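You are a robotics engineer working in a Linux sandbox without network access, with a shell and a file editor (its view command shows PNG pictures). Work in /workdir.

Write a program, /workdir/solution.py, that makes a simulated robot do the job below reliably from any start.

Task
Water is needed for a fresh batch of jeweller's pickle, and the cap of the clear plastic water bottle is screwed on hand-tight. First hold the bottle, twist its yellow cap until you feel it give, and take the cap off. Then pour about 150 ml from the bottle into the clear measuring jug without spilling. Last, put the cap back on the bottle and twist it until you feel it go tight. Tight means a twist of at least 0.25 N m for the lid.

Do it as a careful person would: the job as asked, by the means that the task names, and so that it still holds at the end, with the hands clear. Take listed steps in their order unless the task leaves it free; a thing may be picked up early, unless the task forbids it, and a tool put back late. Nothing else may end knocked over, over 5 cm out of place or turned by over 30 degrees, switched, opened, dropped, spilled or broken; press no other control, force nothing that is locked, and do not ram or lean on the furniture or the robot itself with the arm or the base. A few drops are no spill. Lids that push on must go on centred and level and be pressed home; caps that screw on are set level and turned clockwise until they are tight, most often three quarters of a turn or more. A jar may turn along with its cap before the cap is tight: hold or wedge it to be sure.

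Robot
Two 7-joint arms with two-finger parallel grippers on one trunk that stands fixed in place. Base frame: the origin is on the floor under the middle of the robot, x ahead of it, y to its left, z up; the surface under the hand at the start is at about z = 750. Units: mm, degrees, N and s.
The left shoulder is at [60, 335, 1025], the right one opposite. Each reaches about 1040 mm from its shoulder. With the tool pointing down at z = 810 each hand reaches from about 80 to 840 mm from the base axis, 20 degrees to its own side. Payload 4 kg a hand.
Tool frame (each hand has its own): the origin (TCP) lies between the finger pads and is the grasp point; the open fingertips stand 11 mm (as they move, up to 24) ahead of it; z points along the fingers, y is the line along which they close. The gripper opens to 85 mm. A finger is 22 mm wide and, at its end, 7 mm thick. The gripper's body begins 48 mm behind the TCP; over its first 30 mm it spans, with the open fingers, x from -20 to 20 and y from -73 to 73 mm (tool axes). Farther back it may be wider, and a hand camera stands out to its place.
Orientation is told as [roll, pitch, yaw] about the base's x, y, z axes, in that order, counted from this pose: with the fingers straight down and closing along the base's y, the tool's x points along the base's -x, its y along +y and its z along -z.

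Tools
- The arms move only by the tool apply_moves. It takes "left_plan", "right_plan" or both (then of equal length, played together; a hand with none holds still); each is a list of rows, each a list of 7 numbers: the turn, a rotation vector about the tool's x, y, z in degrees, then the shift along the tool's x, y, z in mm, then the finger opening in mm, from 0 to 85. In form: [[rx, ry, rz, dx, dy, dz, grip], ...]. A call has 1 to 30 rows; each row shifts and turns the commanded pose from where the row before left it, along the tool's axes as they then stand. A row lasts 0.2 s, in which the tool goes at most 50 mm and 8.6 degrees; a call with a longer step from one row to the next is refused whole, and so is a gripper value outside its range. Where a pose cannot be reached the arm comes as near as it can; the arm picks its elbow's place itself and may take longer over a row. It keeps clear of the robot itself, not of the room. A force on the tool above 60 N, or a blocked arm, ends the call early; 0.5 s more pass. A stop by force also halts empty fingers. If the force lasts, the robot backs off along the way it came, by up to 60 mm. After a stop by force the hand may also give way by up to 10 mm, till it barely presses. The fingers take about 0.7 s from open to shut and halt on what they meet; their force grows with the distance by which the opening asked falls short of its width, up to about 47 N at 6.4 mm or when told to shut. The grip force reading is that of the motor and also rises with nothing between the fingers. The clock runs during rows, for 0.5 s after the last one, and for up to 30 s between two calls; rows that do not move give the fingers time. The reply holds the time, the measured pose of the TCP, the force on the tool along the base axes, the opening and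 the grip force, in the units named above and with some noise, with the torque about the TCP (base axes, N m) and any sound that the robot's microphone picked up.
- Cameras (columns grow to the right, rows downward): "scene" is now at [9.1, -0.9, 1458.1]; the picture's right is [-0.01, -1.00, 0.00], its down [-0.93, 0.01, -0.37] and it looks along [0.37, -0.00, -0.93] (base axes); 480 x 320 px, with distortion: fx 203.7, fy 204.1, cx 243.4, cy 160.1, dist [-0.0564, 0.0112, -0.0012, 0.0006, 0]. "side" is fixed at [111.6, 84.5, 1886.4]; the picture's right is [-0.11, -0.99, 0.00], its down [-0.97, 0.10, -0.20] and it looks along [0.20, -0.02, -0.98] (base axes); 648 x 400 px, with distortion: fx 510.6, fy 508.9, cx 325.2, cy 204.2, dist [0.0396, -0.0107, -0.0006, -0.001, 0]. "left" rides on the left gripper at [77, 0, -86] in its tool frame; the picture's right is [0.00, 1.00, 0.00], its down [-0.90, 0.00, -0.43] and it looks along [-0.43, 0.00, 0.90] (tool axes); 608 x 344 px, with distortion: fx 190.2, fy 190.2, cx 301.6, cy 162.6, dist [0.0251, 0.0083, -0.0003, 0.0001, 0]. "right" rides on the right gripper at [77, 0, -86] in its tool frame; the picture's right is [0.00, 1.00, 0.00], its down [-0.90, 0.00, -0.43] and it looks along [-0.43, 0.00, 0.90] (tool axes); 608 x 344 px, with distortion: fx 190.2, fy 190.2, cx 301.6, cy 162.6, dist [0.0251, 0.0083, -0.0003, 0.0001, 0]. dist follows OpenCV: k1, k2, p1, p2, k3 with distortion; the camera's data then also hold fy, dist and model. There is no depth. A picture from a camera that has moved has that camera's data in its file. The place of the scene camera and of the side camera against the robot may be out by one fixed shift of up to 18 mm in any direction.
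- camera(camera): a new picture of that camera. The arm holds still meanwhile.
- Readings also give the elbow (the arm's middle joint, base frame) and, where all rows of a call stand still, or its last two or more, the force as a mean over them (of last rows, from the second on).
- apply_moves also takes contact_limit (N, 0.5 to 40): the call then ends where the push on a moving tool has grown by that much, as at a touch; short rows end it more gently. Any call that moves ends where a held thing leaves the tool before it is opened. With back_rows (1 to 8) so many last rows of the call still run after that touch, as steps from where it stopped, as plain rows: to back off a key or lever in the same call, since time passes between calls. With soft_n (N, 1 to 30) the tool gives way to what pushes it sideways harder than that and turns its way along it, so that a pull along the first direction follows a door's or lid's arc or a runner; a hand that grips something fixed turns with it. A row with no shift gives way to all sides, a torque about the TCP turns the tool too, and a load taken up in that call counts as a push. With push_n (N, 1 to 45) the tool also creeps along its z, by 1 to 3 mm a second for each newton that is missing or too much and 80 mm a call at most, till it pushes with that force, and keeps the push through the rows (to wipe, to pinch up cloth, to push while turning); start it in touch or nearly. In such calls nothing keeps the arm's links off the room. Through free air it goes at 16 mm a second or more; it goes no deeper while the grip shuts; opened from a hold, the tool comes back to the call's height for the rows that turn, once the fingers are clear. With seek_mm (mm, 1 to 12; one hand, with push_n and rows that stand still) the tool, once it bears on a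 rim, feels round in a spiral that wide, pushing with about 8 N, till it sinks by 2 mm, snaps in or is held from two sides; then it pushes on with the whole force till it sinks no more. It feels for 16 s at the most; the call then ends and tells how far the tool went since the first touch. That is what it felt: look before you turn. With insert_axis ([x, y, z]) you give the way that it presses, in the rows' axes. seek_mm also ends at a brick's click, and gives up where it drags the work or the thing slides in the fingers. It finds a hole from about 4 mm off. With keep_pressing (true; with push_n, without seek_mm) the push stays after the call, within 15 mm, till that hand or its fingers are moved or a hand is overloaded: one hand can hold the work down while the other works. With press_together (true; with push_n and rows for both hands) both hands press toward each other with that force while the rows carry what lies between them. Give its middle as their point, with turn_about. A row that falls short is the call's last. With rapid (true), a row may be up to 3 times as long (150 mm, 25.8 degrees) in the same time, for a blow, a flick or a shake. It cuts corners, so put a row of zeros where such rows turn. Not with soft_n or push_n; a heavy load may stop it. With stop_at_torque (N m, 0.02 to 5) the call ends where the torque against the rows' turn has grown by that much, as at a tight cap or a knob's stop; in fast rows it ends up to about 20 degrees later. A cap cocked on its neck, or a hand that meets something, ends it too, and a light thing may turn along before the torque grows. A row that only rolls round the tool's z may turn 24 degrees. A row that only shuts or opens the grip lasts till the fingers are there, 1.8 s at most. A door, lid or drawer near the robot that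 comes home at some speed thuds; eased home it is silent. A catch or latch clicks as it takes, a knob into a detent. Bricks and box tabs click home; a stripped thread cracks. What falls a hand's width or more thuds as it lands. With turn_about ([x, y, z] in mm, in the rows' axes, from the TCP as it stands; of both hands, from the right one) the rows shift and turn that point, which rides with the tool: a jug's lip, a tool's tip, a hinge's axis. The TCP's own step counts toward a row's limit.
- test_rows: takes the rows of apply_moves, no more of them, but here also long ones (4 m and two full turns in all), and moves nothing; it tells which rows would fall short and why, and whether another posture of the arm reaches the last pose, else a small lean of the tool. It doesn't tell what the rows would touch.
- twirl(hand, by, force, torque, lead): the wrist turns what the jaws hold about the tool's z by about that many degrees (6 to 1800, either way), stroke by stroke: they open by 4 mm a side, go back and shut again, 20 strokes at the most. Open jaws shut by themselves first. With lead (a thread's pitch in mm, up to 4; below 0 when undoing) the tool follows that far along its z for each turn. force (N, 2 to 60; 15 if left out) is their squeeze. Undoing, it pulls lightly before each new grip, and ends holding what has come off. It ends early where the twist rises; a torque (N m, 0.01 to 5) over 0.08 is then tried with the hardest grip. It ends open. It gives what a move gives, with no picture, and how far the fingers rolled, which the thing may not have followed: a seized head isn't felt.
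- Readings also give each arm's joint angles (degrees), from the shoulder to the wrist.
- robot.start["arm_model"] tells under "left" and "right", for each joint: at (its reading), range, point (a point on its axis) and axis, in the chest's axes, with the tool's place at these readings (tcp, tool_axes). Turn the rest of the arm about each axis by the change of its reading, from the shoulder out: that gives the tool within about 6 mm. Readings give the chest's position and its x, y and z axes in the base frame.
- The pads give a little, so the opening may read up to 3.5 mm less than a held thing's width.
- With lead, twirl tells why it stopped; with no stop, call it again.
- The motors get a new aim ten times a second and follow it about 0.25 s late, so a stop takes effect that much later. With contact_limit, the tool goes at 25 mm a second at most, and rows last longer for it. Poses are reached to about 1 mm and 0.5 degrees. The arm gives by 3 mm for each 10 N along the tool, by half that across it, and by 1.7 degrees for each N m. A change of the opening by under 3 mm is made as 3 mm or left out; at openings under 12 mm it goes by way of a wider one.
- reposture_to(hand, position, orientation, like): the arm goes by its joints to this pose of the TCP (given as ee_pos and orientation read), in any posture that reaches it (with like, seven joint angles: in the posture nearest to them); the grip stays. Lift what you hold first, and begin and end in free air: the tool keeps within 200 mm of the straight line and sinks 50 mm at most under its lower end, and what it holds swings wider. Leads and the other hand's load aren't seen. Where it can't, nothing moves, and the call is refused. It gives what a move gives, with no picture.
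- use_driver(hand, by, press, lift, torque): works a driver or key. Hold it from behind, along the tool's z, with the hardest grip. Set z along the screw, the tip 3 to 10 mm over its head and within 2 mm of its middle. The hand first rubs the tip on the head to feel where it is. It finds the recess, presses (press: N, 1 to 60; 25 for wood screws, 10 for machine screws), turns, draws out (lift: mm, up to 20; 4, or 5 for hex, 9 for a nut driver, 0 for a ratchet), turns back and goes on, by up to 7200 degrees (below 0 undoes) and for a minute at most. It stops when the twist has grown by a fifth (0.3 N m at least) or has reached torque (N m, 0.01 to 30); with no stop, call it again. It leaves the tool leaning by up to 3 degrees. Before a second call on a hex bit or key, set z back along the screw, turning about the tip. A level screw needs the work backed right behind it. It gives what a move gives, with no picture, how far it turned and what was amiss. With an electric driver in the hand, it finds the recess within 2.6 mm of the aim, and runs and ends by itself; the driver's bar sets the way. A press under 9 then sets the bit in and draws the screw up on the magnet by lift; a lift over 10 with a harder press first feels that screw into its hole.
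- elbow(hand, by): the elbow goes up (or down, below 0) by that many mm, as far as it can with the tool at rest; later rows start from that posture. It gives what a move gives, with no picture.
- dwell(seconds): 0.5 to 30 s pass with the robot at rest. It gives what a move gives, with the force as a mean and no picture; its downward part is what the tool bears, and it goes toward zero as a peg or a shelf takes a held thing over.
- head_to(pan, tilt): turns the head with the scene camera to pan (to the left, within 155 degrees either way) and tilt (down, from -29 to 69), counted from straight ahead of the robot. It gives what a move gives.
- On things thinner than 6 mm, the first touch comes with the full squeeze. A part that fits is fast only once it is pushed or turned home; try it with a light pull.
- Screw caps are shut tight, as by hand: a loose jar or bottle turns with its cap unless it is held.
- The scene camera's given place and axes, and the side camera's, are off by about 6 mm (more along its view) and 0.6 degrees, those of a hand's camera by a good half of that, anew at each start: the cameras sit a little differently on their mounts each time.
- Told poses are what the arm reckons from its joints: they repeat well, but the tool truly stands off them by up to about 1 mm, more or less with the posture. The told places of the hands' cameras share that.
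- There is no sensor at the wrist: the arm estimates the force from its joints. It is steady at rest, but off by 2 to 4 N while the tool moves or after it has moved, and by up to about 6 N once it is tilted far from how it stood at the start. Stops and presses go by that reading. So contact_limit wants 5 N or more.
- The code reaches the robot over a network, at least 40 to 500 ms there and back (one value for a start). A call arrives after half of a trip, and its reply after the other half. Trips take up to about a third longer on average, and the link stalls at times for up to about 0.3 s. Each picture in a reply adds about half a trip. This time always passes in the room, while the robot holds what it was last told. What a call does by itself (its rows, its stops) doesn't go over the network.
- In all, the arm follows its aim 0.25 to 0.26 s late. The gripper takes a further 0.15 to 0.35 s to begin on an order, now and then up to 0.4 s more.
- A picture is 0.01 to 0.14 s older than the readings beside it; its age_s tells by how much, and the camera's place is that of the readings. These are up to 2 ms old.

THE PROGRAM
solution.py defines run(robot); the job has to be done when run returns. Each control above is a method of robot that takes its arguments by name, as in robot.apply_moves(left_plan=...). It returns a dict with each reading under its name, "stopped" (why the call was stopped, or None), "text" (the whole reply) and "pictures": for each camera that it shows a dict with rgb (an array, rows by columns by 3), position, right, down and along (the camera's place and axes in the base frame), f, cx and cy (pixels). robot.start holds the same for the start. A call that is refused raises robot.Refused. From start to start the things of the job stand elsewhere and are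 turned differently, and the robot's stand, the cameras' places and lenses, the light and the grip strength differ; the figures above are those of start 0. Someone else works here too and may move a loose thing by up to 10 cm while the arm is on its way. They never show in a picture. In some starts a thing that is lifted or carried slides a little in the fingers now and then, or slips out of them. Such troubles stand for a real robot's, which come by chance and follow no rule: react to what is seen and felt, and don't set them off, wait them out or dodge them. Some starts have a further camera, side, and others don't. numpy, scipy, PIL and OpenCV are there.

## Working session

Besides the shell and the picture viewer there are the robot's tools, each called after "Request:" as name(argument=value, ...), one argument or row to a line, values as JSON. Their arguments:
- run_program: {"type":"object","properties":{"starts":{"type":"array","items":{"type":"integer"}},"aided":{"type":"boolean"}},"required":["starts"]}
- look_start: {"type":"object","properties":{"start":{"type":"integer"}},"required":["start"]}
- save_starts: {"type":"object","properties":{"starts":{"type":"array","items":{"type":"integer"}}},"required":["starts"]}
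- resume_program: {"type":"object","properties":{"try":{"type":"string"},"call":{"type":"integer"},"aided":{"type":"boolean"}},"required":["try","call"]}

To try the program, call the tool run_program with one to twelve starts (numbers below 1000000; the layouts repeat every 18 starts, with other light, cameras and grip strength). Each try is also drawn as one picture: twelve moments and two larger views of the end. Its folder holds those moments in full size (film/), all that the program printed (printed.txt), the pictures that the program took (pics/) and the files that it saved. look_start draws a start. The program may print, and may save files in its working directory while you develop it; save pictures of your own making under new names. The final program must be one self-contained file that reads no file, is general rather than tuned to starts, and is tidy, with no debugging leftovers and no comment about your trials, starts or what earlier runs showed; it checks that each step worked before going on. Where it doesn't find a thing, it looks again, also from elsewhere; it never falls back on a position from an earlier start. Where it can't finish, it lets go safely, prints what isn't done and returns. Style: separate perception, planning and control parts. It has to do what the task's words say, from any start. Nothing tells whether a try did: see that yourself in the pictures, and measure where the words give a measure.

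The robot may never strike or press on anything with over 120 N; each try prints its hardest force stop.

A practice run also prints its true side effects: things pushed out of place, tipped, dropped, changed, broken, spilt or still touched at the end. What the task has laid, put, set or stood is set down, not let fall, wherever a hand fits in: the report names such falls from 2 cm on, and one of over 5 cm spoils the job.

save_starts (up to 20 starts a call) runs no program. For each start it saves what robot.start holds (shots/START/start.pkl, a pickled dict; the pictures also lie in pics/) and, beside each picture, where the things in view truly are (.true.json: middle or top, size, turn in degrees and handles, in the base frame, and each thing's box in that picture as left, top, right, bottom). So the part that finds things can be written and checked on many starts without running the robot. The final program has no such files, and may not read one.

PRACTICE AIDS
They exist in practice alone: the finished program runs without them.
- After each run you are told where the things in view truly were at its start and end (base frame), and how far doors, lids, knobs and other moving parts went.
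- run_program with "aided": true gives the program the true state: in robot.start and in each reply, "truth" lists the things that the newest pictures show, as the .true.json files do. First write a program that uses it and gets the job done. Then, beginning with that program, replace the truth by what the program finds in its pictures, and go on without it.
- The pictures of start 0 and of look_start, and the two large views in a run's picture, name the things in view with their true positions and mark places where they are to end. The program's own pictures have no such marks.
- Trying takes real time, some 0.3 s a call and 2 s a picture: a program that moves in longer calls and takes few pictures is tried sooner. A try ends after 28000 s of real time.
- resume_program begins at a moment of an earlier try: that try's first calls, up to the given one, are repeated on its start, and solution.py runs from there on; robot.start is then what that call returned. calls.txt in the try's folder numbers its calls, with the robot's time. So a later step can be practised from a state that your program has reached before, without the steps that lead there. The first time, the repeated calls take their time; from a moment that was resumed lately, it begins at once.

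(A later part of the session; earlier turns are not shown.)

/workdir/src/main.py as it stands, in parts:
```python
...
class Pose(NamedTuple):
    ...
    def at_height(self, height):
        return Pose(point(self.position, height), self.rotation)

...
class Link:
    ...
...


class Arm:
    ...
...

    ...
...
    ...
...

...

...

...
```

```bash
    near = [(likeness * np.exp(-(distance(place, guess) / reach) ** 2), place)
            for place, likeness in cap_sightings(view, band)
            if likeness > 0.4 and distance(place, guess) < reach]
    return max(near, key=lambda pair: pair[0])[1] if near else None


def band_offset(view, band, foot, axis=UP):
    """How far a band that is seen from close by lies off its expected place, or None."""
    def in_space(middle, area):
        return view.ray(middle) * reach * np.sqrt(expected[1] / area)

    expected = band_outline(view, band, foot, axis)
    reach = distance(view.origin, foot + axis * (band.bottom + band.top) / 2)
    offsets = [in_space(blob.middle, blob.area) - in_space(*expected)
               for blob in view.yellow_blobs if blob.area > 0.15 * expected[1]]
    return min(offsets, key=np.linalg.norm, default=None)


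def jug_likeness(view, places):
    """Edge support for the jug's rim, foot and flanks, if it stood at each of the places."""
    feet = lifted(places, TABLE)[..., None, :]
    tangents = np.cross(UP, CIRCLE)
    score = sum(view.edge_support(feet + radius * CIRCLE + height * UP, tangents).mean(-1)
                for radius, height in (JUG_RIM, JUG_FOOT))
    flare = (JUG_RIM[0] - JUG_FOOT[0]) / (JUG_RIM[1] - JUG_FOOT[1])
    eye = view.origin - feet[..., 0, :]
    cone = (JUG_FOOT[0] + flare * eye[..., 2]) / np.maximum(np.hypot(eye[..., 0], eye[..., 1]), 1)
    spread = np.arccos(np.minimum(cone, 1.0))
    heights = np.linspace(10.0, JUG_RIM[1] - 7.0, 10)[:, None]
    for sign in (-1, 1):
        out = heading(np.degrees(np.arctan2(eye[..., 1], eye[..., 0]) + sign * spread))[..., None, :]
        flank = feet + out * (JUG_FOOT[0] + flare * heights) + heights * UP
        score += 0.25 * (cone < 0.9) * view.edge_support(flank, out * flare + UP).mean(-1)
    return score


def find_jug(views, middle, span):
    """The likeliest place of the jug around a middle, and its mean support in the views."""
    steps = [np.arange(-half, half + 1.0, 5.0) for half in span]
    places = np.asarray(middle) + grid(*steps)
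    score = sum(ndimage.maximum_filter(jug_likeness(view, places), 3) for view in views)
    score = ndimage.uniform_filter(score, 3) / len(views)
    best = np.unravel_index(np.argmax(score), score.shape)
    return places[best], score[best]


def water_level(view, foot):
    """Height of the water in the upright bottle, and the contrast of its surface's outline."""
    away = foot - view.origin
    arc = heading(np.degrees(np.arctan2(away[1], away[0])) + np.arange(-110.0, 111.0, 5.0))
    levels = np.arange(15.0, 175.0, 0.5)
    radii = np.interp(levels, INSIDE_HEIGHTS, INSIDE_RADII)[:, None, None]
    centres = foot + levels[:, None, None] * UP

    def tint(margins):
        return np.mean([view.sample(view.water_tint, view.project(centres + (radii + margin) * arc))
                        for margin in margins], 0)

    contrast = np.clip(tint((-1.5, -3.0, -4.5)) - tint((1.5, 3.0, 4.5)), -0.1, 0.1).mean(-1)
    best = np.argmax(contrast)
    return levels[best], contrast[best]


class TableMap:
    """How tall things may be on each spot of the table, carved out of several views."""

    CELL = 5.0
    CORNER = np.array([-100.0, -750.0])
    LEVELS = (170.0, 130.0, 85.0, 45.0, 0.0)
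    TALLEST = 200.0

    def __init__(self, views, bottle):
        self.places = self.CORNER + self.CELL * grid(np.arange(180), np.arange(310))
        seeds = self.places[distance(self.places, bottle) < 170.0]
        self.heights = np.full(self.places.shape[:2], self.TALLEST)
        for view in views:
            bare = view.bare_table(seeds)
            for level in self.LEVELS:
                seen = view.sample(bare, view.project(lifted(self.places, TABLE + level))) > 0.5
                self.heights[seen] = np.minimum(self.heights[seen], level)
        self.heights[distance(self.places, bottle) < BOTTLE_RADIUS + 25.0] = 0.0
        self.bare = ndimage.binary_closing(self.heights == 0.0, np.ones((4, 4)))
        self.heights[self.bare] = 0.0
        self._clear_front()

    def _clear_front(self):
        """Nothing stands before the table's front edge, nor beside its front strip."""
        on_table = self.bare.sum(0) > 15
        if on_table.any():
            edge = int(np.median(self.bare.argmax(0)[on_table]))
            self.heights[:edge + 4] = 0.0
            self.heights[:edge + 30, np.flatnonzero(on_table)[-1] - 3:] = 0.0
            self.bare[:edge] = False

    def _cells(self, points):
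        cells = np.rint((points[..., :2] - self.CORNER) / self.CELL).astype(int)
        return tuple(np.moveaxis(np.clip(cells, 0, np.array(self.bare.shape) - 1), -1, 0))

    def is_bare(self, points):
        return self.bare[self._cells(points)]

    def is_free(self, points):
        return self.heights[self._cells(points)] <= points[..., 2] - TABLE


# ======================================================================================
# Planning
# ======================================================================================

def wrist_reach(side, pose):
    return distance(pose.position - HAND_LENGTH * pose.rotation[:, 2], SHOULDER[side])


def joint_angles(side, pose, flipped=False):
    """The posture with the elbow on top; flipped chooses the wrist's other branch."""
    reach = pose.position - HAND_LENGTH * pose.rotation[:, 2] - SHOULDER[side]
    span = np.clip(np.linalg.norm(reach), UPPER_ARM - FOREARM + 1, UPPER_ARM + FOREARM - 1)
    bend = np.arccos((span ** 2 - UPPER_ARM ** 2 - FOREARM ** 2) / (2 * UPPER_ARM * FOREARM))
    rise = np.arctan2(FOREARM * np.sin(bend), UPPER_ARM + FOREARM * np.cos(bend))
    swing = np.degrees(np.arctan2(reach[1], reach[0]))
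    lean = np.degrees(np.arctan2(np.hypot(reach[0], reach[1]), reach[2]) - rise)
    forearm = turn(UP, swing) @ turn((0, 1, 0), lean + np.degrees(bend))
    hand = forearm.T @ pose.rotation @ turn(UP, 180.0)
    twist = np.degrees(np.arctan2(hand[1, 2], hand[0, 2]))
    nod = np.degrees(np.arccos(np.clip(hand[2, 2], -1.0, 1.0)))
    roll = np.degrees(np.arctan2(hand[2, 1], -hand[2, 0]))
    if flipped:
        twist, nod, roll = wrap(twist + 180.0), -nod, wrap(roll + 180.0)
    sign = 1.0 if side == "left" else -1.0
    return np.array([-sign * swing, lean, 0.0, np.degrees(bend), sign * twist, nod, sign * roll])


def overhead_pose(side, place, height, wrist=0.0):
    """Fingers straight down over a place, rolled so that the last joint stands at wrist."""
    pose = Pose(point(place, height), FINGERS_DOWN)
    sign = 1.0 if side == "left" else -1.0
    return pose.rolled(sign * (wrist - joint_angles(side, pose)[6]))


def body_grip(place, azimuth):
    """The left hand round the standing bottle, pointing along an azimuth, camera on top."""
    pitch = np.radians(BODY_GRIP_PITCH)
    along = heading(azimuth) * np.cos(pitch) - UP * np.sin(pitch)
    top = heading(azimuth) * np.sin(pitch) + UP * np.cos(pitch)
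    rotation = np.column_stack([top, np.cross(along, top), along])
    return Pose(point(place, TABLE + BODY_GRIP_HEIGHT), rotation)


def approach_pose(grip, back, up):
    level = point(grip.rotation[:, 2], 0.0)
    return grip.shifted(up * UP - back * level / np.linalg.norm(level))


APPROACH = ((110.0, 150.0), (75.0, 75.0), (40.0, 15.0))  # back and up from the grip


def hand_underside(margin):
    return np.array([[-thickness, share * (width + margin), -behind]
                     for behind, width, thickness in HAND_OUTLINE
                     for share in (-1.0, -0.5, 0.0, 0.5, 1.0)])


def plan_work_place(table, bottle, jug):
    """The place nearest to the bottle where both hands can work on it, and the grip's azimuth."""
    steps = np.arange(-300.0, 301.0, 10.0)
    places = (bottle + grid(steps, steps)).reshape(-1, 2)
    places = places[distance(places, SHOULDER["right"][:2]) < 610.0]
    stays = distance(places, bottle) < 1.0
    disc = np.concatenate([radius * CIRCLE[::2, :2] for radius in (0.0, 25.0, 50.0)])
    fits = stays | (distance(places, jug) > 190.0)
    for share in np.linspace(0.2, 1.0, 9):
        passed = bottle + share * (places - bottle)
        fits &= stays | (table.is_bare(passed[:, None] + disc).all(-1)
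                         & (distance(passed, jug) > min(160.0, distance(bottle, jug) - 5.0)))
    places, stays = places[fits], stays[fits]
    options = []
    for azimuth in np.arange(-115.0, -54.0, 5.0):
        grip = body_grip((0.0, 0.0), azimuth)
        good = np.ones(len(places), bool)
        for back, up in APPROACH + ((0.0, 0.0),):
            pose = approach_pose(grip, back, up)
            hand = lifted(places, 0.0)[:, None] + pose.to_base(hand_underside(10.0))
            good &= table.is_free(hand).all(-1)
            good &= (distance(hand[..., :2], jug) > 110.0).all(-1)
            good &= wrist_reach("left", pose.shifted(lifted(places, 0.0))) > 280.0
        cost = distance(places, bottle) + 100.0 * ~stays + abs(azimuth + 90.0)
        options += [(value, azimuth, place) for value, place in zip(cost[good], places[good])]
    if not options:
        raise Trouble("there is no room to take hold of the bottle")
    _, azimuth, place = min(options, key=lambda option: option[0])
    return place, azimuth


def standby_place(jug):
    """Where the right hand keeps out of the left one's way, with the jug in its view."""
    return np.array([np.clip(jug[0], 300.0, 400.0), np.clip(jug[1] - 190.0, -620.0, -280.0)])


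SLICE = 0.5
SLICE_HEIGHTS = np.arange(INSIDE_HEIGHTS[0] + SLICE / 2, MOUTH_HEIGHT, SLICE)
SLICE_RADII = np.interp(SLICE_HEIGHTS, INSIDE_HEIGHTS, INSIDE_RADII)


def volume_below(level):
    volumes = np.cumsum(np.pi * SLICE_RADII ** 2) * SLICE / 1000.0
    return np.interp(level, SLICE_HEIGHTS + SLICE / 2, volumes)


def volume_kept(tilt):
    """What the open bottle can hold at a tilt from upright."""
    sine, cosine = np.sin(np.radians(tilt)), np.cos(np.radians(tilt))
    floor = SLICE_HEIGHTS * cosine - SLICE_RADII * sine
    surface = floor[SLICE_HEIGHTS > 150.0].max()
    wet = np.arccos(np.clip(1.0 - (surface - floor) / (SLICE_RADII * sine), -1.0, 1.0))
    return (SLICE_RADII ** 2 * (wet - np.sin(wet) * np.cos(wet))).sum() * SLICE / 1000.0


def tilt_keeping(volume):
    volume = np.clip(volume, volume_kept(104.0), volume_kept(20.0))
    return optimize.brentq(lambda tilt: volume_kept(tilt) - volume, 19.0, 105.0)


class Pouring:
    """Poses of the left hand that tip the bottle with its lip over the jug."""

    LIP_SETBACK = 18.0
    FLOOR = TABLE + JUG_RIM[1] + 12.0

    def __init__(self, foot_in_tool, jug, azimuth, sideways):
        self.jug = jug
        self.upright = body_grip((0.0, 0.0), azimuth).rotation
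        self.forward = heading(azimuth + sideways)
        foot = self.upright @ foot_in_tool
        self.lip = foot + MOUTH_HEIGHT * UP + MOUTH_RADIUS * self.forward
        wall = [foot + height * UP + BOTTLE_RADIUS * self.forward for height in (0.0, 130.0)]
        fingers = [self.upright @ (0.0, side, -50.0) for side in (-68.0, 68.0)]
        self.extremes = np.array(wall + fingers)

    def pose(self, tilt):
        tip = turn(np.cross(UP, self.forward), tilt)
        position = point(self.jug, 0.0) - self.LIP_SETBACK * self.forward - tip @ self.lip
        height = self.FLOOR - (self.extremes @ tip.T)[:, 2].min()
        return Pose(point(position, height), tip @ self.upright)

    def path(self, start, end, step):
        count = int(np.ceil(abs(end - start) / step))
        return [self.pose(tilt) for tilt in np.linspace(start, end, count + 1)[1:]]

    def strain(self):
        """By how many degrees the arm's joints leave their easy ranges while it pours."""
        angles = np.array([joint_angles("left", self.pose(tilt), True) for tilt in range(0, 101, 10)])
        bend, twist, nod, roll = abs(angles[:, 3:]).T
        excess = (bend - 130.0, 50.0 - bend, twist - 115.0, 28.0 - nod, nod - 105.0, roll - 110.0)
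        return sum(max(values.max(), 0.0) for values in excess)


def plan_pouring(foot_in_tool, jug):
    options = [(Pouring(foot_in_tool, jug, azimuth, sideways),
                0.1 * abs(azimuth + 100.0) + 0.1 * abs(sideways + 60.0))
               for azimuth in np.arange(-135.0, -74.0, 7.5) for sideways in (-60.0, -67.5, -75.0)]
    return min(options, key=lambda option: option[0].strain() + option[1])[0]


def carry_path(start, end):
    """A level way for the left hand between two upright poses, bowed away from its shoulder."""
    swing = turn_between(start.rotation, end.rotation)
    path = []
    for share in np.linspace(0.0, 1.0, 13)[1:-1]:
        pose = Pose(start.position + share * (end.position - start.position),
                    start.rotation @ turn(swing, share))
        while wrist_reach("left", pose) < 285.0:
            pose = pose.shifted((4.0, 0.0, 3.0))
        path.append(pose)
    return path + [end]


# ======================================================================================
# Control
# ======================================================================================

class Link:
    """The robot with its newest readings."""

    def __init__(self, robot):
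        self.robot = robot
        self.readings = dict(robot.start)

    def call(self, control, **arguments):
        try:
            reply = getattr(self.robot, control)(**arguments)
        except self.robot.Refused as refusal:
            raise Trouble(f"the robot refused {control}: {refusal}") from refusal
        self.readings.update(reply)
        return reply

    def look(self, camera):
        return View(self.call("camera", camera=camera)["pictures"][camera])


class Arm:
    """One arm, commanded by poses in the base frame."""

    def __init__(self, link, side):
        self.link, self.side = link, side
        self.opening = OPEN

    def reading(self, name):
        return np.array(self.link.readings[f"{self.side}_{name}"], float)

    @property
    def pose(self):
        rotation = Rotation.from_euler("xyz", self.reading("orientation"), degrees=True)
        return Pose(self.reading("ee_pos"), rotation.as_matrix() @ FINGERS_DOWN)

    def look(self):
        return self.link.look(self.side)

    def play(self, steps, **limits):
        """Play rows of turns and shifts; True if a limit or an obstacle stopped them."""
        rows = [[*map(float, step), self.opening] for step in steps]
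        for first in range(0, len(rows), 30):
            plan = {f"{self.side}_plan": rows[first:first + 30]}
            if self.link.call("apply_moves", **plan, **limits)["stopped"]:
                return True
        return False

    def follow(self, path, speed=35.0, spin=6.0, **limits):
        """Pass through poses at up to speed mm and spin degrees a row; True if stopped."""
        steps, last = [], self.pose
        for pose in path:
            shift, swing = pose.position - last.position, turn_between(last.rotation, pose.rotation)
            count = int(max(np.linalg.norm(shift) / speed, np.linalg.norm(swing) / spin)) + 1
            for index in range(count):
                rotation = last.rotation @ turn(swing, index / count)
                steps.append([*(swing / count), *(shift @ rotation / count)])
            last = pose
        return self.play(steps, **limits)

    def go(self, *path, **pace):
        """Move through free air and check the arrival."""
        if not self.follow(path, **pace) and not self.is_at(path[-1]):
            self.follow(path[-1:], **pace)
        if not self.is_at(path[-1]):
            raise Trouble(f"the {self.side} hand did not get to {path[-1].position.round()}")

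    def is_at(self, pose):
        return (distance(self.pose.position, pose.position) < 4.0
                and np.linalg.norm(turn_between(self.pose.rotation, pose.rotation)) < 2.5)

    def swing_to(self, pose, flipped=False):
        """Go by the joints to a pose in free air, ending with the elbow on top."""
        angles = Rotation.from_matrix(pose.rotation @ FINGERS_DOWN).as_euler("xyz", degrees=True)
        self.link.call("reposture_to", hand=self.side, position=pose.position.tolist(),
                       orientation=angles.tolist(),
                       like=joint_angles(self.side, pose, flipped).tolist())
        if not self.is_at(pose):
            self.go(pose)

    def hover(self, place, height, wrist=0.0):
        self.swing_to(overhead_pose(self.side, place, height, wrist))

    def rise_to(self, height, **pace):
        if self.pose.position[2] < height:
            self.go(self.pose.at_height(height), **pace)

    def jaws(self, opening):
        self.opening = float(opening)
        self.play([np.zeros(6)])
        return float(self.reading("width"))

    def rest(self, rows=3):
        self.play(np.zeros((rows, 6)))

    def screw(self, angle, rate, **limits):
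        """Turn what the fingers hold along the cap's thread; clockwise is positive."""
        count = int(np.ceil(abs(angle) / rate))
        step = [0.0, 0.0, angle / count, 0.0, 0.0, angle / count * CAP_LEAD / 360.0]
        return self.play([step] * count, **limits)


class Job:
    """The steps of the job, with what is known about the things."""

    LOOK_HEIGHT = TABLE + 300.0
    TRAVEL_HEIGHT = TABLE + 380.0
    STROKE = 130.0

    def __init__(self, robot):
        self.link = Link(robot)
        self.left, self.right = Arm(self.link, "left"), Arm(self.link, "right")
        self.views = [View(picture) for picture in robot.start["pictures"].values()]
        self.jug = self.bottle = self.home = None

    # ---- Finding things --------------------------------------------------------------

    def survey(self):
        self.link.call("head_to", pan=0.0, tilt=62.0)
        self.views.append(self.link.look("scene"))
        self.jug, support = find_jug(self.views, (390.0, -100.0), (240.0, 480.0))
        note("jug first", self.jug, support)
        self.sight_jug()
        self.right.hover(standby_place(self.jug), self.TRAVEL_HEIGHT)

    def sight_jug(self):
        self.right.hover(self.jug, self.LOOK_HEIGHT + 30.0)
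        view = self.right.look()
        self.views.append(view)
        self.jug, support = find_jug([view], self.jug, (130.0, 130.0))
        note("jug above", self.jug, support)

    def sight_cap(self, arm, guess, band=CAP):
        """Measure the cap's place from two rolls of the hand, which cancels the camera's error."""
        for _ in range(4):
            places, rolls = [], []
            for wrist in (self.STROKE / 2, -self.STROKE / 2):
                arm.hover(guess, self.LOOK_HEIGHT, wrist)
                view = arm.look()
                self.views.append(view)
                place = cap_near(view, guess, band=band)
                note("cap seen", arm.side, place)
                if place is None:
                    return None
                if distance(place, guess) > 25.0:
                    guess = place
                    break
                places.append(place)
                rolls.append(arm.pose.rotation[:2, :2])
            else:
                error = np.linalg.solve(rolls[0] - rolls[1], places[0] - places[1])
                note("cap", arm.side, places[0] - rolls[0] @ error, error)
                if np.linalg.norm(error) < 14.0:
                    return places[0] - rolls[0] @ error
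        return None

    def find_bottle(self):
        for guess in cap_candidates(self.views)[:3]:
            note("cap guess", guess)
            place = self.sight_cap(self.left, guess)
            if place is not None:
                return place
        raise Trouble("the bottle was not found")

    # ---- Holding the bottle ----------------------------------------------------------

    def shift_bottle(self, place):
        """Carry the shut bottle by its cap, just clear of the table."""
        arm = self.left
        grip = Pose(point(self.bottle, CAP_GRIP_HEIGHT), arm.pose.rotation)
        arm.opening = 60.0
        arm.go(grip.shifted(30.0 * UP))
        seen = cap_near(arm.look(), self.bottle)
        note("shift check", seen)
        if seen is None or distance(seen, self.bottle) > 12.0:
            return False
        if arm.follow([grip], speed=5.0, contact_limit=10.0) or abs(arm.jaws(0.0) - CAP_WIDTH) > 4.0:
            arm.jaws(OPEN)
            return False
        there = Pose(point(place, CAP_GRIP_HEIGHT), grip.rotation)
        arm.go(grip.shifted(9.0 * UP), speed=3.0)
        arm.look()
        arm.go(there.shifted(9.0 * UP), speed=15.0)
        arm.look()
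        arm.follow([there.shifted(-1.0 * UP)], speed=2.0, contact_limit=8.0)
        arm.jaws(60.0)
        arm.rise_to(self.LOOK_HEIGHT)
        self.bottle = place
        return True

    def grip_bottle(self, azimuth):
        arm = self.left
        grip = body_grip(self.bottle, azimuth)
        arm.opening = OPEN
        arm.rise_to(self.TRAVEL_HEIGHT)
        arm.swing_to(approach_pose(grip, APPROACH[0][0], 0.0).at_height(self.TRAVEL_HEIGHT), True)
        for back, up in APPROACH:
            arm.go(approach_pose(grip, back, up), speed=20.0)
            offset = band_offset(arm.look(), CAP, point(self.bottle, TABLE))
            note("approach", offset)
            if offset is None or np.linalg.norm(np.cross(offset, grip.rotation[:, 2])) > 25.0:
                self.withdraw_left(grip)
                return False
        if arm.follow([grip], speed=5.0, contact_limit=10.0) or abs(arm.jaws(0.0) - BOTTLE_WIDTH) > 6.0:
            self.withdraw_left(grip)
            return False
        self.grip = arm.pose
        note("held", band_offset(arm.look(), CAP, point(self.bottle, TABLE)))
        return True

    def withdraw_left(self, grip):
        arm = self.left
        arm.jaws(OPEN)
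        poses = [approach_pose(grip, back, up) for back, up in APPROACH[::-1]]
        path = [pose for pose in poses if pose.position[2] > arm.pose.position[2] - 2.0]
        arm.go(*path, poses[-1].at_height(self.TRAVEL_HEIGHT), speed=20.0)

    def hold_bottle(self):
        for _ in range(5):
            self.bottle = self.home = self.find_bottle()
            place, azimuth = plan_work_place(TableMap(self.views, self.bottle), self.bottle, self.jug)
            note("work place", place, azimuth)
            if (distance(place, self.bottle) < 1.0 or self.shift_bottle(place)) and self.grip_bottle(azimuth):
                return
            self.left.rise_to(self.TRAVEL_HEIGHT)
            self.left.hover(self.bottle, self.TRAVEL_HEIGHT)
            self.views = [self.left.look(), self.link.look("scene"), self.right.look()]
        raise Trouble("the bottle could not be gripped")

    # ---- The cap ---------------------------------------------------------------------

    def twist(self):
        """The clockwise torque that the right hand puts on the cap, with its offset."""
        self.right.rest()
        return self.right.reading("moment")[2]

    def regrip_cap(self, back):
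        arm = self.right
        pose = arm.pose
        arm.jaws(44.0)
        count = int(np.ceil(abs(back) / 16.0))
        arm.play([[0.0, 0.0, back / count, 0.0, 0.0, 0.0]] * count)
        arm.follow([pose.rolled(back)])
        return abs(arm.jaws(0.0) - CAP_WIDTH) < 4.0

    def uncap(self):
        arm = self.right
        self.bottle = self.sight_cap(arm, self.bottle)
        if self.bottle is None:
            raise Trouble("the right hand did not find the cap")
        self.foot_in_tool = self.grip.to_tool(point(self.bottle, TABLE))
        grip = Pose(point(self.bottle, CAP_GRIP_HEIGHT), arm.pose.rotation)
        arm.opening = 46.0
        arm.go(grip.shifted(25.0 * UP))
        arm.follow([grip], speed=5.0, contact_limit=10.0)
        arm.follow([grip])
        if abs(arm.jaws(0.0) - CAP_WIDTH) > 4.0:
            raise Trouble("the cap was not gripped")
        self.twist()
        arm.screw(-30.0, 2.0)
        self.twist()
        arm.screw(30.0 - self.STROKE, 8.0)
        for stroke in range(5):
            self.regrip_cap(self.STROKE)
            arm.screw(-self.STROKE, 8.0)
            self.seat = arm.pose
            if stroke >= 1:
                if not arm.follow([self.seat.shifted(14.0 * UP)], speed=2.0, contact_limit=10.0):
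                    break
                arm.follow([self.seat], speed=2.0)
        else:
            raise Trouble("the cap did not come off")
        arm.go(self.seat.shifted(40.0 * UP), speed=10.0)
        arm.look()
        self.left.look()
        arm.rise_to(self.TRAVEL_HEIGHT)
        arm.hover(standby_place(self.jug), self.LOOK_HEIGHT, self.STROKE / 2)

    def recap(self):
        arm = self.right
        arm.swing_to(self.seat.at_height(self.TRAVEL_HEIGHT))
        arm.go(self.seat.shifted(40.0 * UP))
        arm.look()
        self.left.look()
        arm.go(self.seat.shifted(10.0 * UP), speed=10.0)
        arm.follow([self.seat.shifted(-8.0 * UP)], speed=1.0, contact_limit=6.0)
        arm.play(np.zeros((4, 6)), push_n=5.0)
        self.left.look()
        turned = 0.0
        for stroke in range(6):
            start, idle = arm.pose, self.twist()
            for _ in range(8):
                done = turn_between(start.rotation, arm.pose.rotation)[2]
                if self.STROKE - done < 5.0:
                    break
                arm.screw(self.STROKE - done, 5.0 if turned < 100 else 2.0, stop_at_torque=TIGHT_TORQUE)
                torque = self.twist() - idle
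                note("twist", turned + turn_between(start.rotation, arm.pose.rotation)[2], torque)
                if abs(torque) > TIGHT_TORQUE:
                    arm.jaws(50.0)
                    arm.rise_to(self.TRAVEL_HEIGHT)
                    self.left.look()
                    return
            turned += self.STROKE
            self.regrip_cap(-self.STROKE)
        raise Trouble("the cap did not go tight")

    # ---- Pouring ---------------------------------------------------------------------

    def read_volume(self):
        self.left.rest(5)
        view = self.left.look()
        foot = self.left.pose.to_base(self.foot_in_tool)
        level, contrast = water_level(view, foot)
        note("level", level, contrast, volume_below(level), band_offset(view, RING, foot))
        return volume_below(level)

    def pour(self):
        arm = self.left
        self.read_volume()
        self.jug, support = find_jug([self.right.look()], self.jug, (130.0, 130.0))
        note("jug standby", self.jug, support)
        pouring = plan_pouring(self.foot_in_tool, self.jug)
        upright = pouring.pose(0.0)
        above = self.grip.at_height(upright.position[2] + 15.0)
        arm.go(self.grip.shifted(10.0 * UP), speed=4.0)
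        arm.look()
        arm.go(above, speed=20.0)
        arm.go(*carry_path(above, upright), speed=20.0, spin=4.0)
        full = left = self.read_volume()
        correction = 0.0
        for aim in (DOSE - 45.0, DOSE, DOSE):
            onset, tilt = tilt_keeping(left) + correction, tilt_keeping(full - aim) + correction
            arm.go(*pouring.path(0.0, onset - 15.0, 4.0))
            views = [self.right.look(), arm.look(), self.link.look("scene")]
            note("jug late", [find_jug([view], self.jug, (130.0, 130.0)) for view in views])
            arm.go(*pouring.path(onset - 15.0, onset - 4.0, 1.5), *pouring.path(onset - 4.0, tilt, 0.4))
            self.link.call("dwell", seconds=4.0)
            reached = np.degrees(np.arccos(arm.pose.rotation[2] @ pouring.upright[2]))
            arm.look()
            arm.go(*pouring.path(tilt, tilt - 12.0, 2.0), *pouring.path(tilt - 12.0, 0.0, 4.0))
            left = self.read_volume()
            correction = np.clip(tilt - tilt_keeping(left), -5.0, 5.0)
            note("poured", full - left, "onset", onset, "tilt", tilt, reached, "corr", correction)
            if full - left > DOSE - DOSE_TOLERANCE:
                break
        arm.go(*carry_path(upright, above), speed=20.0, spin=4.0)
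        arm.go(self.grip.shifted(20.0 * UP), speed=20.0)
        arm.follow([self.grip], speed=2.0, contact_limit=8.0)
        self.read_volume()

    def finish(self):
        self.right.hover(standby_place(self.jug), self.TRAVEL_HEIGHT)
        self.withdraw_left(self.grip)
        if distance(self.bottle, self.home) > 30.0:
            self.left.hover(self.bottle, self.TRAVEL_HEIGHT)
            self.bottle = self.sight_cap(self.left, self.bottle)
            self.shift_bottle(self.home)
            self.left.rise_to(self.TRAVEL_HEIGHT)


def run(robot):
    job = Job(robot)
    try:
        job.survey()
        job.hold_bottle()
        job.uncap()
        job.pour()
        job.recap()
        job.finish()
    except Trouble as trouble:
        print("Not done:", trouble)
E
cat > devtail.py <<'E'


# ---------------- development logging (not part of the final program) ----------------
import json as _json, time as _time, traceback as _tb
_LOG = []
_STATE = {"n": 0, "truth": {}}
def _fmt(x):
    if isinstance(x, (list, tuple)): return "(" + " ".join(_fmt(v) for v in x) + ")"
    if isinstance(x, np.ndarray): return "[" + " ".join("%.1f" % v for v in x.ravel()) + "]"
    if isinstance(x, (float, np.floating)): return "%.3g" % x if abs(x) < 10 else "%.1f" % x
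    return str(x)
def note(*a):
    _LOG.append("      # " + " ".join(_fmt(x) for x in a))
class _Spy:
    def __init__(s, robot):
        s._r = robot; s.start = robot.start; s.Refused = robot.Refused; s._rec = []; s._last = dict(robot.start)
        s._truth(robot.start)
    def _truth(s, rep):
        out = ""
        for o in rep.get("truth") or []:
            if o["name"] in ("water bottle", "lid", "measuring jug"):
                c = list(o["centre"])
                if o["name"] == "measuring jug":
                    y = np.radians(o["yaw"]); c = [round(c[0] - 16 * np.cos(y)), round(c[1] - 16 * np.sin(y)), c[2]]
                out += " %s %s y%g t%g" % (o["name"].split()[-1], " ".join("%g" % v for v in c), o["yaw"], o["tilt"])
        return out
    def __getattr__(s, name):
        def call(**kw):
            _STATE["n"] += 1
            rep = getattr(s._r, name)(**kw)
            s._last.update(rep)
            s._rec.append({"n": _STATE["n"], "name": name, "camera": kw.get("camera"), "r": {k: v for k, v in s._last.items() if k.startswith(("left_", "right_", "clock"))}, "truth": [o for o in rep.get("truth") or [] if o["name"] in ("water bottle", "lid", "measuring jug")]})
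            f = lambda v: " ".join("%g" % x for x in v)
            if name == "camera":
                _LOG.append("%d cam %s%s" % (_STATE["n"], kw["camera"], s._truth(rep)))
                return rep
            h = kw.get("hand") or ("right" if "right_plan" in kw else "left"); o = "left" if h == "right" else "right"
            rows = kw.get(h + "_plan", [])
            opt = " ".join("%s=%g" % (k[:7], v) for k, v in kw.items() if isinstance(v, (int, float)))
            _LOG.append("%d %s %s%s %s t=%.0f p %s o %s F %s M %s w %g q %s | M %s w %g" % (_STATE["n"], h[0].upper(), name[:5], len(rows) or "", opt, rep["clock"], f(rep[h + "_ee_pos"]), f(rep[h + "_orientation"]), f(rep[h + "_contact_force"]), f(rep[h + "_moment"]), rep[h + "_width"], f(np.round(rep[h + "_joint angles"])), rep[o + "_moment"][2], rep[o + "_width"]))
            ex = [l for l in rep["text"].split("\n") if l.split(":")[0] not in rep and "joints allow" not in l and l.strip()]
            if ex or rep.get("stopped"): _LOG.append("      >> %s" % (ex or rep.get("stopped")))
            return rep
        return call
_run = run
def run(robot):
    spy = _Spy(robot)
    try:
        _run(spy)
    except Exception:
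        print(_tb.format_exc()[-700:])
    finally:
        open("log.txt", "w").write("\n".join(_LOG) + "\n")
        _json.dump(spy._rec, open("rec.json", "w"), default=lambda v: np.asarray(v).tolist())
E
cat > ../dev/build.sh <<'E'
#!/bin/sh
cat /workdir/src/main.py /workdir/src/devtail.py > /workdir/solution.py && python3 -m py_compile /workdir/solution.py
E
chmod +x ../dev/build.sh; ../dev/build.sh; cd ../dev; cat > t1.py <<'E'
import sys,time; sys.path.insert(0,'/workdir/src')
from common import load,truth
import numpy as np, main as M, explib as X
for h,p,R in(('left',[300,100,856.],X.side_R(-100,15)),('right',[300,100,976.],X.R0@X.Rz(30))):
    print(np.round(X.ik(h,np.array(p),R,0)),np.round(M.joint_angles(h,M.Pose(np.array(p),R))))
print(np.round(M.joint_angles('right',M.overhead_pose('right',(300,100),1050,65))),np.round(M.joint_angles('left',M.overhead_pose('left',(300,100),1050,-65))))
print([(t,round(M.volume_kept(t))) for t in(60,70,76,80,82,84,86,88,90,92,95)],M.volume_below(116))
for s in range(36):
    d=load(s); t=truth(s); V=[M.View(p) for k,p in d['pictures'].items() if k!='side']; b=np.array(t['water bottle']['centre'][:2]); j=t['measuring jug']; y=np.radians(j['yaw']); J=np.array(j['centre'][:2])-16*np.array([np.cos(y),np.sin(y)])
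    t0=time.time(); c=M.cap_candidates(V); t1=time.time(); jj,sc=M.find_jug(V,(390,-100),(240,480)); t2=time.time()
    try: w=M.plan_work_place(M.TableMap(V,b),b,J)
    except M.Trouble as e: w=None
    t3=time.time(); P=M.plan_pouring(M.body_grip((0,0),0).to_tool([0,0,750]),J)
    print(s,b,[int(M.distance(x,b)) for x in c],'jug %.0f %.2f'%(M.distance(jj,J),sc),w,'pour %.0f'%np.degrees(np.arctan2(P.forward[1],P.forward[0])),'%.0f'%P.strain(),'T %.1f %.1f %.1f'%(t1-t0,t2-t1,t3-t2))
E
python3 t1.py
```

```text
[ -12.   59.   -0.  133.  -71.   71. -169.] [ -12.   59.    0.  133.  -71.   71. -169.]
[61. 28.  0. 82. -0. 70. 89.] [61. 28.  0. 82. -0. 70. 89.]
[61. 26.  0. 72. -0. 82. 65.] [ 44.   4.   0. 101.   0.  74. -65.]
[(60, 470), (70, 446), (76, 401), (80, 339), (82, 297), (84, 253), (86, 208), (88, 163), (90, 120), (92, 87), (95, 45)] 347.3548959882673
0 [392. 246.] [2, 263] jug 5 0.65 (array([392., 176.]), np.float64(-90.0)) pour -165 0 T 0.0 1.4 0.2
1 [216. 108.] [10, 330, 379] jug 5 0.90 None pour -165 0 T 0.0 1.3 0.2
2 [286. -17.] [5, 465, 370] jug 5 0.88 (array([286., -17.]), np.float64(-100.0)) pour -172 0 T 0.0 1.3 0.3
3 [274.  76.] [4, 444, 370] jug 2 0.91 (array([274.,  76.]), np.float64(-100.0)) pour -165 0 T 0.0 1.3 0.2
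4 [215. 186.] [5, 331, 383] jug 5 0.78 (array([215., 186.]), np.float64(-105.0)) pour 158 0 T 0.0 1.2 0.2
5 [294.  76.] [3, 338, 297] jug 3 0.99 (array([294.,  76.]), np.float64(-100.0)) pour -172 0 T 0.0 1.2 0.2
6 [263. 261.] [4, 264, 337, 255] jug 2 0.94 (array([263., 241.]), np.float64(-90.0)) pour -165 0 T 0.0 1.2 0.2
7 [292. 209.] [2, 286] jug 6 0.75 (array([292., 209.]), np.float64(-90.0)) pour -165 0 T 0.0 1.2 0.2
8 [265. 263.] [3, 294, 264] jug 4 0.86 (array([255., 243.]), np.float64(-90.0)) pour -165 0 T 0.0 1.3 0.2
9 [384. 240.] [2, 207, 166] jug 5 0.69 (array([354., 200.]), np.float64(-75.0)) pour -172 0 T 0.0 1.3 0.2
10 [281. 185.] [1, 290, 267] jug 3 0.75 (array([281., 185.]), np.float64(-90.0)) pour -172 0 T 0.0 1.4 0.3
11 [433. 112.] [5, 311, 197] jug 3 1.06 (array([403., 112.]), np.float64(-75.0)) pour -165 0 T 0.0 1.4 0.2
12 [266.  90.] [10, 304, 394] jug 8 0.84 (array([266.,  90.]), np.float64(-105.0)) pour -165 0 T 0.0 1.3 0.2
13 [398.  84.] [1, 321] jug 4 0.73 (array([388., 104.]), np.float64(-90.0)) pour -172 0 T 0.0 1.2 0.2
14 [421. 310.] [2, 162, 135] jug 6 0.93 (array([371., 190.]), np.float64(-90.0)) pour -180 0 T 0.0 1.3 0.2
15 [212. 148.] [11, 336] jug 4 0.99 (array([212., 148.]), np.float64(-110.0)) pour 165 0 T 0.0 1.4 0.2
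16 [396. 290.] [5, 235, 242, 236] jug 2 0.96 (array([386., 180.]), np.float64(-90.0)) pour -165 0 T 0.0 1.4 0.2
17 [392. 223.] [3, 234, 152] jug 3 0.73 (array([352., 193.]), np.float64(-80.0)) pour -165 0 T 0.0 1.4 0.2
18 [392. 246.] [1, 291, 261] jug 1 1.14 (array([392., 176.]), np.float64(-90.0)) pour -165 0 T 0.0 1.4 0.2
19 [216. 108.] [8, 329, 380] jug 0 0.93 (array([306., 138.]), np.float64(-90.0)) pour -165 0 T 0.0 1.3 0.2
20 [286. -17.] [6, 433, 336] jug 3 0.71 (array([286., -17.]), np.float64(-100.0)) pour -172 0 T 0.0 1.3 0.3
21 [274.  76.] [1, 448, 387] jug 5 1.03 (array([274.,  76.]), np.float64(-100.0)) pour -165 0 T 0.0 1.4 0.2
22 [215. 186.] [7, 363, 389] jug 3 0.67 (array([215., 186.]), np.float64(-105.0)) pour 158 0 T 0.0 1.3 0.2
23 [294.  76.] [3, 343, 260] jug 6 0.87 (array([294.,  76.]), np.float64(-100.0)) pour -172 0 T 0.0 1.4 0.3
24 [263. 261.] [2, 268, 274] jug 2 0.99 (array([263., 241.]), np.float64(-90.0)) pour -165 0 T 0.0 1.3 0.2
25 [292. 209.] [4, 252, 310] jug 1 0.99 (array([292., 209.]), np.float64(-90.0)) pour -165 0 T 0.0 1.4 0.2
26 [265. 263.] [4, 244, 312, 267] jug 3 0.86 (array([255., 243.]), np.float64(-90.0)) pour -165 0 T 0.0 1.4 0.2
27 [384. 240.] [1, 154, 201] jug 2 0.79 (array([334., 200.]), np.float64(-80.0)) pour -172 0 T 0.0 1.3 0.2
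28 [281. 185.] [0, 273, 259] jug 4 0.78 (array([281., 185.]), np.float64(-90.0)) pour -172 0 T 0.0 1.4 0.3
29 [433. 112.] [0, 199, 320] jug 4 0.82 (array([383., 122.]), np.float64(-85.0)) pour -165 0 T 0.0 1.4 0.2
30 [266.  90.] [3, 395, 316] jug 3 1.01 (array([266.,  90.]), np.float64(-105.0)) pour -165 0 T 0.0 1.4 0.3
31 [398.  84.] [4] jug 4 0.92 (array([388., 104.]), np.float64(-85.0)) pour -172 0 T 0.0 1.4 0.2
32 [421. 310.] [8, 139] jug 3 0.86 (array([371., 190.]), np.float64(-90.0)) pour -180 0 T 0.0 1.4 0.2
33 [212. 148.] [20, 330] jug 6 0.46 (array([212., 148.]), np.float64(-110.0)) pour 165 0 T 0.0 1.3 0.2
34 [396. 290.] [10, 251, 231, 240] jug 2 0.67 (array([386., 180.]), np.float64(-90.0)) pour -165 0 T 0.0 1.4 0.2
35 [392. 223.] [3, 148, 226] jug 4 0.94 (array([362., 193.]), np.float64(-75.0)) pour -165 0 T 0.0 1.4 0.2
```

```bash
cd /workdir/src; python3 - <<'E'
s=open('main.py').read()
s=s.replace('''        self.left.look()
        arm.rise_to(self.TRAVEL_HEIGHT)
        arm.hover(standby''','''        self.left.look()
        arm.rise_to(self.LOOK_HEIGHT)
        arm.hover(standby''')
s=s.replace("arm.swing_to(self.seat.at_height(self.TRAVEL_HEIGHT))","arm.swing_to(self.seat.at_height(self.LOOK_HEIGHT))")
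s=s.replace('''                    arm.jaws(50.0)
                    arm.rise_to(self.TRAVEL_HEIGHT)''','''                    arm.jaws(50.0)
                    arm.rise_to(self.LOOK_HEIGHT)''')
s=s.replace("< 610.0]","< 620.0]")
open('main.py','w').write(s)
E
../dev/build.sh
```

```text
(no output)
```

Request:
run_program(
  starts=[3,0],
  aided=true,
)

```text
start 3: the program ran to its end; ended at 268 s after 128 calls; force stops 0; side effects: spilled 140 ml or g; something was spilt; picture: runs/008_start3/film.png
truly, at the start (base frame, mm): water bottle middle [274.0, 76.0, 856.0], turned -170.0 degrees; measuring jug middle [306.0, -196.0, 822.0], turned -98.0 degrees; lid middle [274.0, 76.0, 960.0], turned -170.0 degrees; lilac case lid middle [572.0, 153.0, 822.0], turned to -0.0 degrees (shut 0.0, open 105.0); butane can middle [530.0, 353.0, 833.0], turned 90.0 degrees
truly, at the end (base frame, mm): water bottle middle [269.0, 76.0, 856.0], turned 179.0 degrees; measuring jug middle [306.0, -196.0, 822.0], turned -98.0 degrees; lid middle [269.0, 76.0, 960.0], turned -61.0 degrees; lilac case lid middle [572.0, 153.0, 822.0], turned to -0.0 degrees (shut 0.0, open 105.0); butane can middle [530.0, 353.0, 833.0], turned 90.0 degrees; brush pot middle [560.0, -380.0, 792.0], turned 90.0 degrees; bench lamp middle [660.0, -476.0, 985.0], turned 90.0 degrees
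truly, parts that move: lilac case lid turns from 0 (shut) to 105 (open) degrees: -0 at the start, -0 to -0 on the way, -0 at the end; third hand swivel turns from -80 (shut) to 80 (open) degrees: 0 at the start, 0 to 0 on the way, 0 at the end; lamp button slides from 0 (shut) to 3 (open) mm: -0 at the start, -0 to -0 on the way, -0 at the end; third hand jaw turns from 0 (shut) to 10 (open) degrees: -0 at the start, -0 to -0 on the way, -0 at the end; third hand arm turns from -25 (shut) to 50 (open) degrees: 0 at the start, 0 to 0 on the way, 0 at the end

start 0: the program ran to its end; ended at 258 s after 88 calls; force stops 0; side effects: none; picture: runs/008_start0/film.png
truly, at the start (base frame, mm): water bottle middle [392.0, 246.0, 856.0], turned 14.0 degrees; measuring jug middle [388.0, -236.0, 822.0], turned -81.0 degrees; lid middle [392.0, 246.0, 960.0], turned 14.0 degrees; butane can middle [677.0, 350.0, 833.0], turned 90.0 degrees
truly, at the end (base frame, mm): water bottle middle [392.0, 186.0, 856.0], turned 14.0 degrees; measuring jug middle [388.0, -236.0, 822.0], turned -81.0 degrees; lid middle [392.0, 186.0, 960.0], turned 14.0 degrees; lilac case lid middle [672.0, 54.0, 822.0], turned to -0.0 degrees (shut 0.0, open 105.0); brush pot middle [660.0, -480.0, 792.0], turned 90.0 degrees; butane can middle [677.0, 350.0, 833.0], turned 90.0 degrees
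truly, parts that move: lilac case lid turns from 0 (shut) to 105 (open) degrees: -0 at the start, -0 to -0 on the way, -0 at the end; torch igniter button slides from 0 (shut) to 5 (open) mm: -0 at the start, -0 to -0 on the way, -0 at the end; torch gas knob turns from 0 (shut) to 120 (open) degrees: 0 at the start, 0 to 0 on the way, 0 at the end
Not done: the bottle could not be gripped
```

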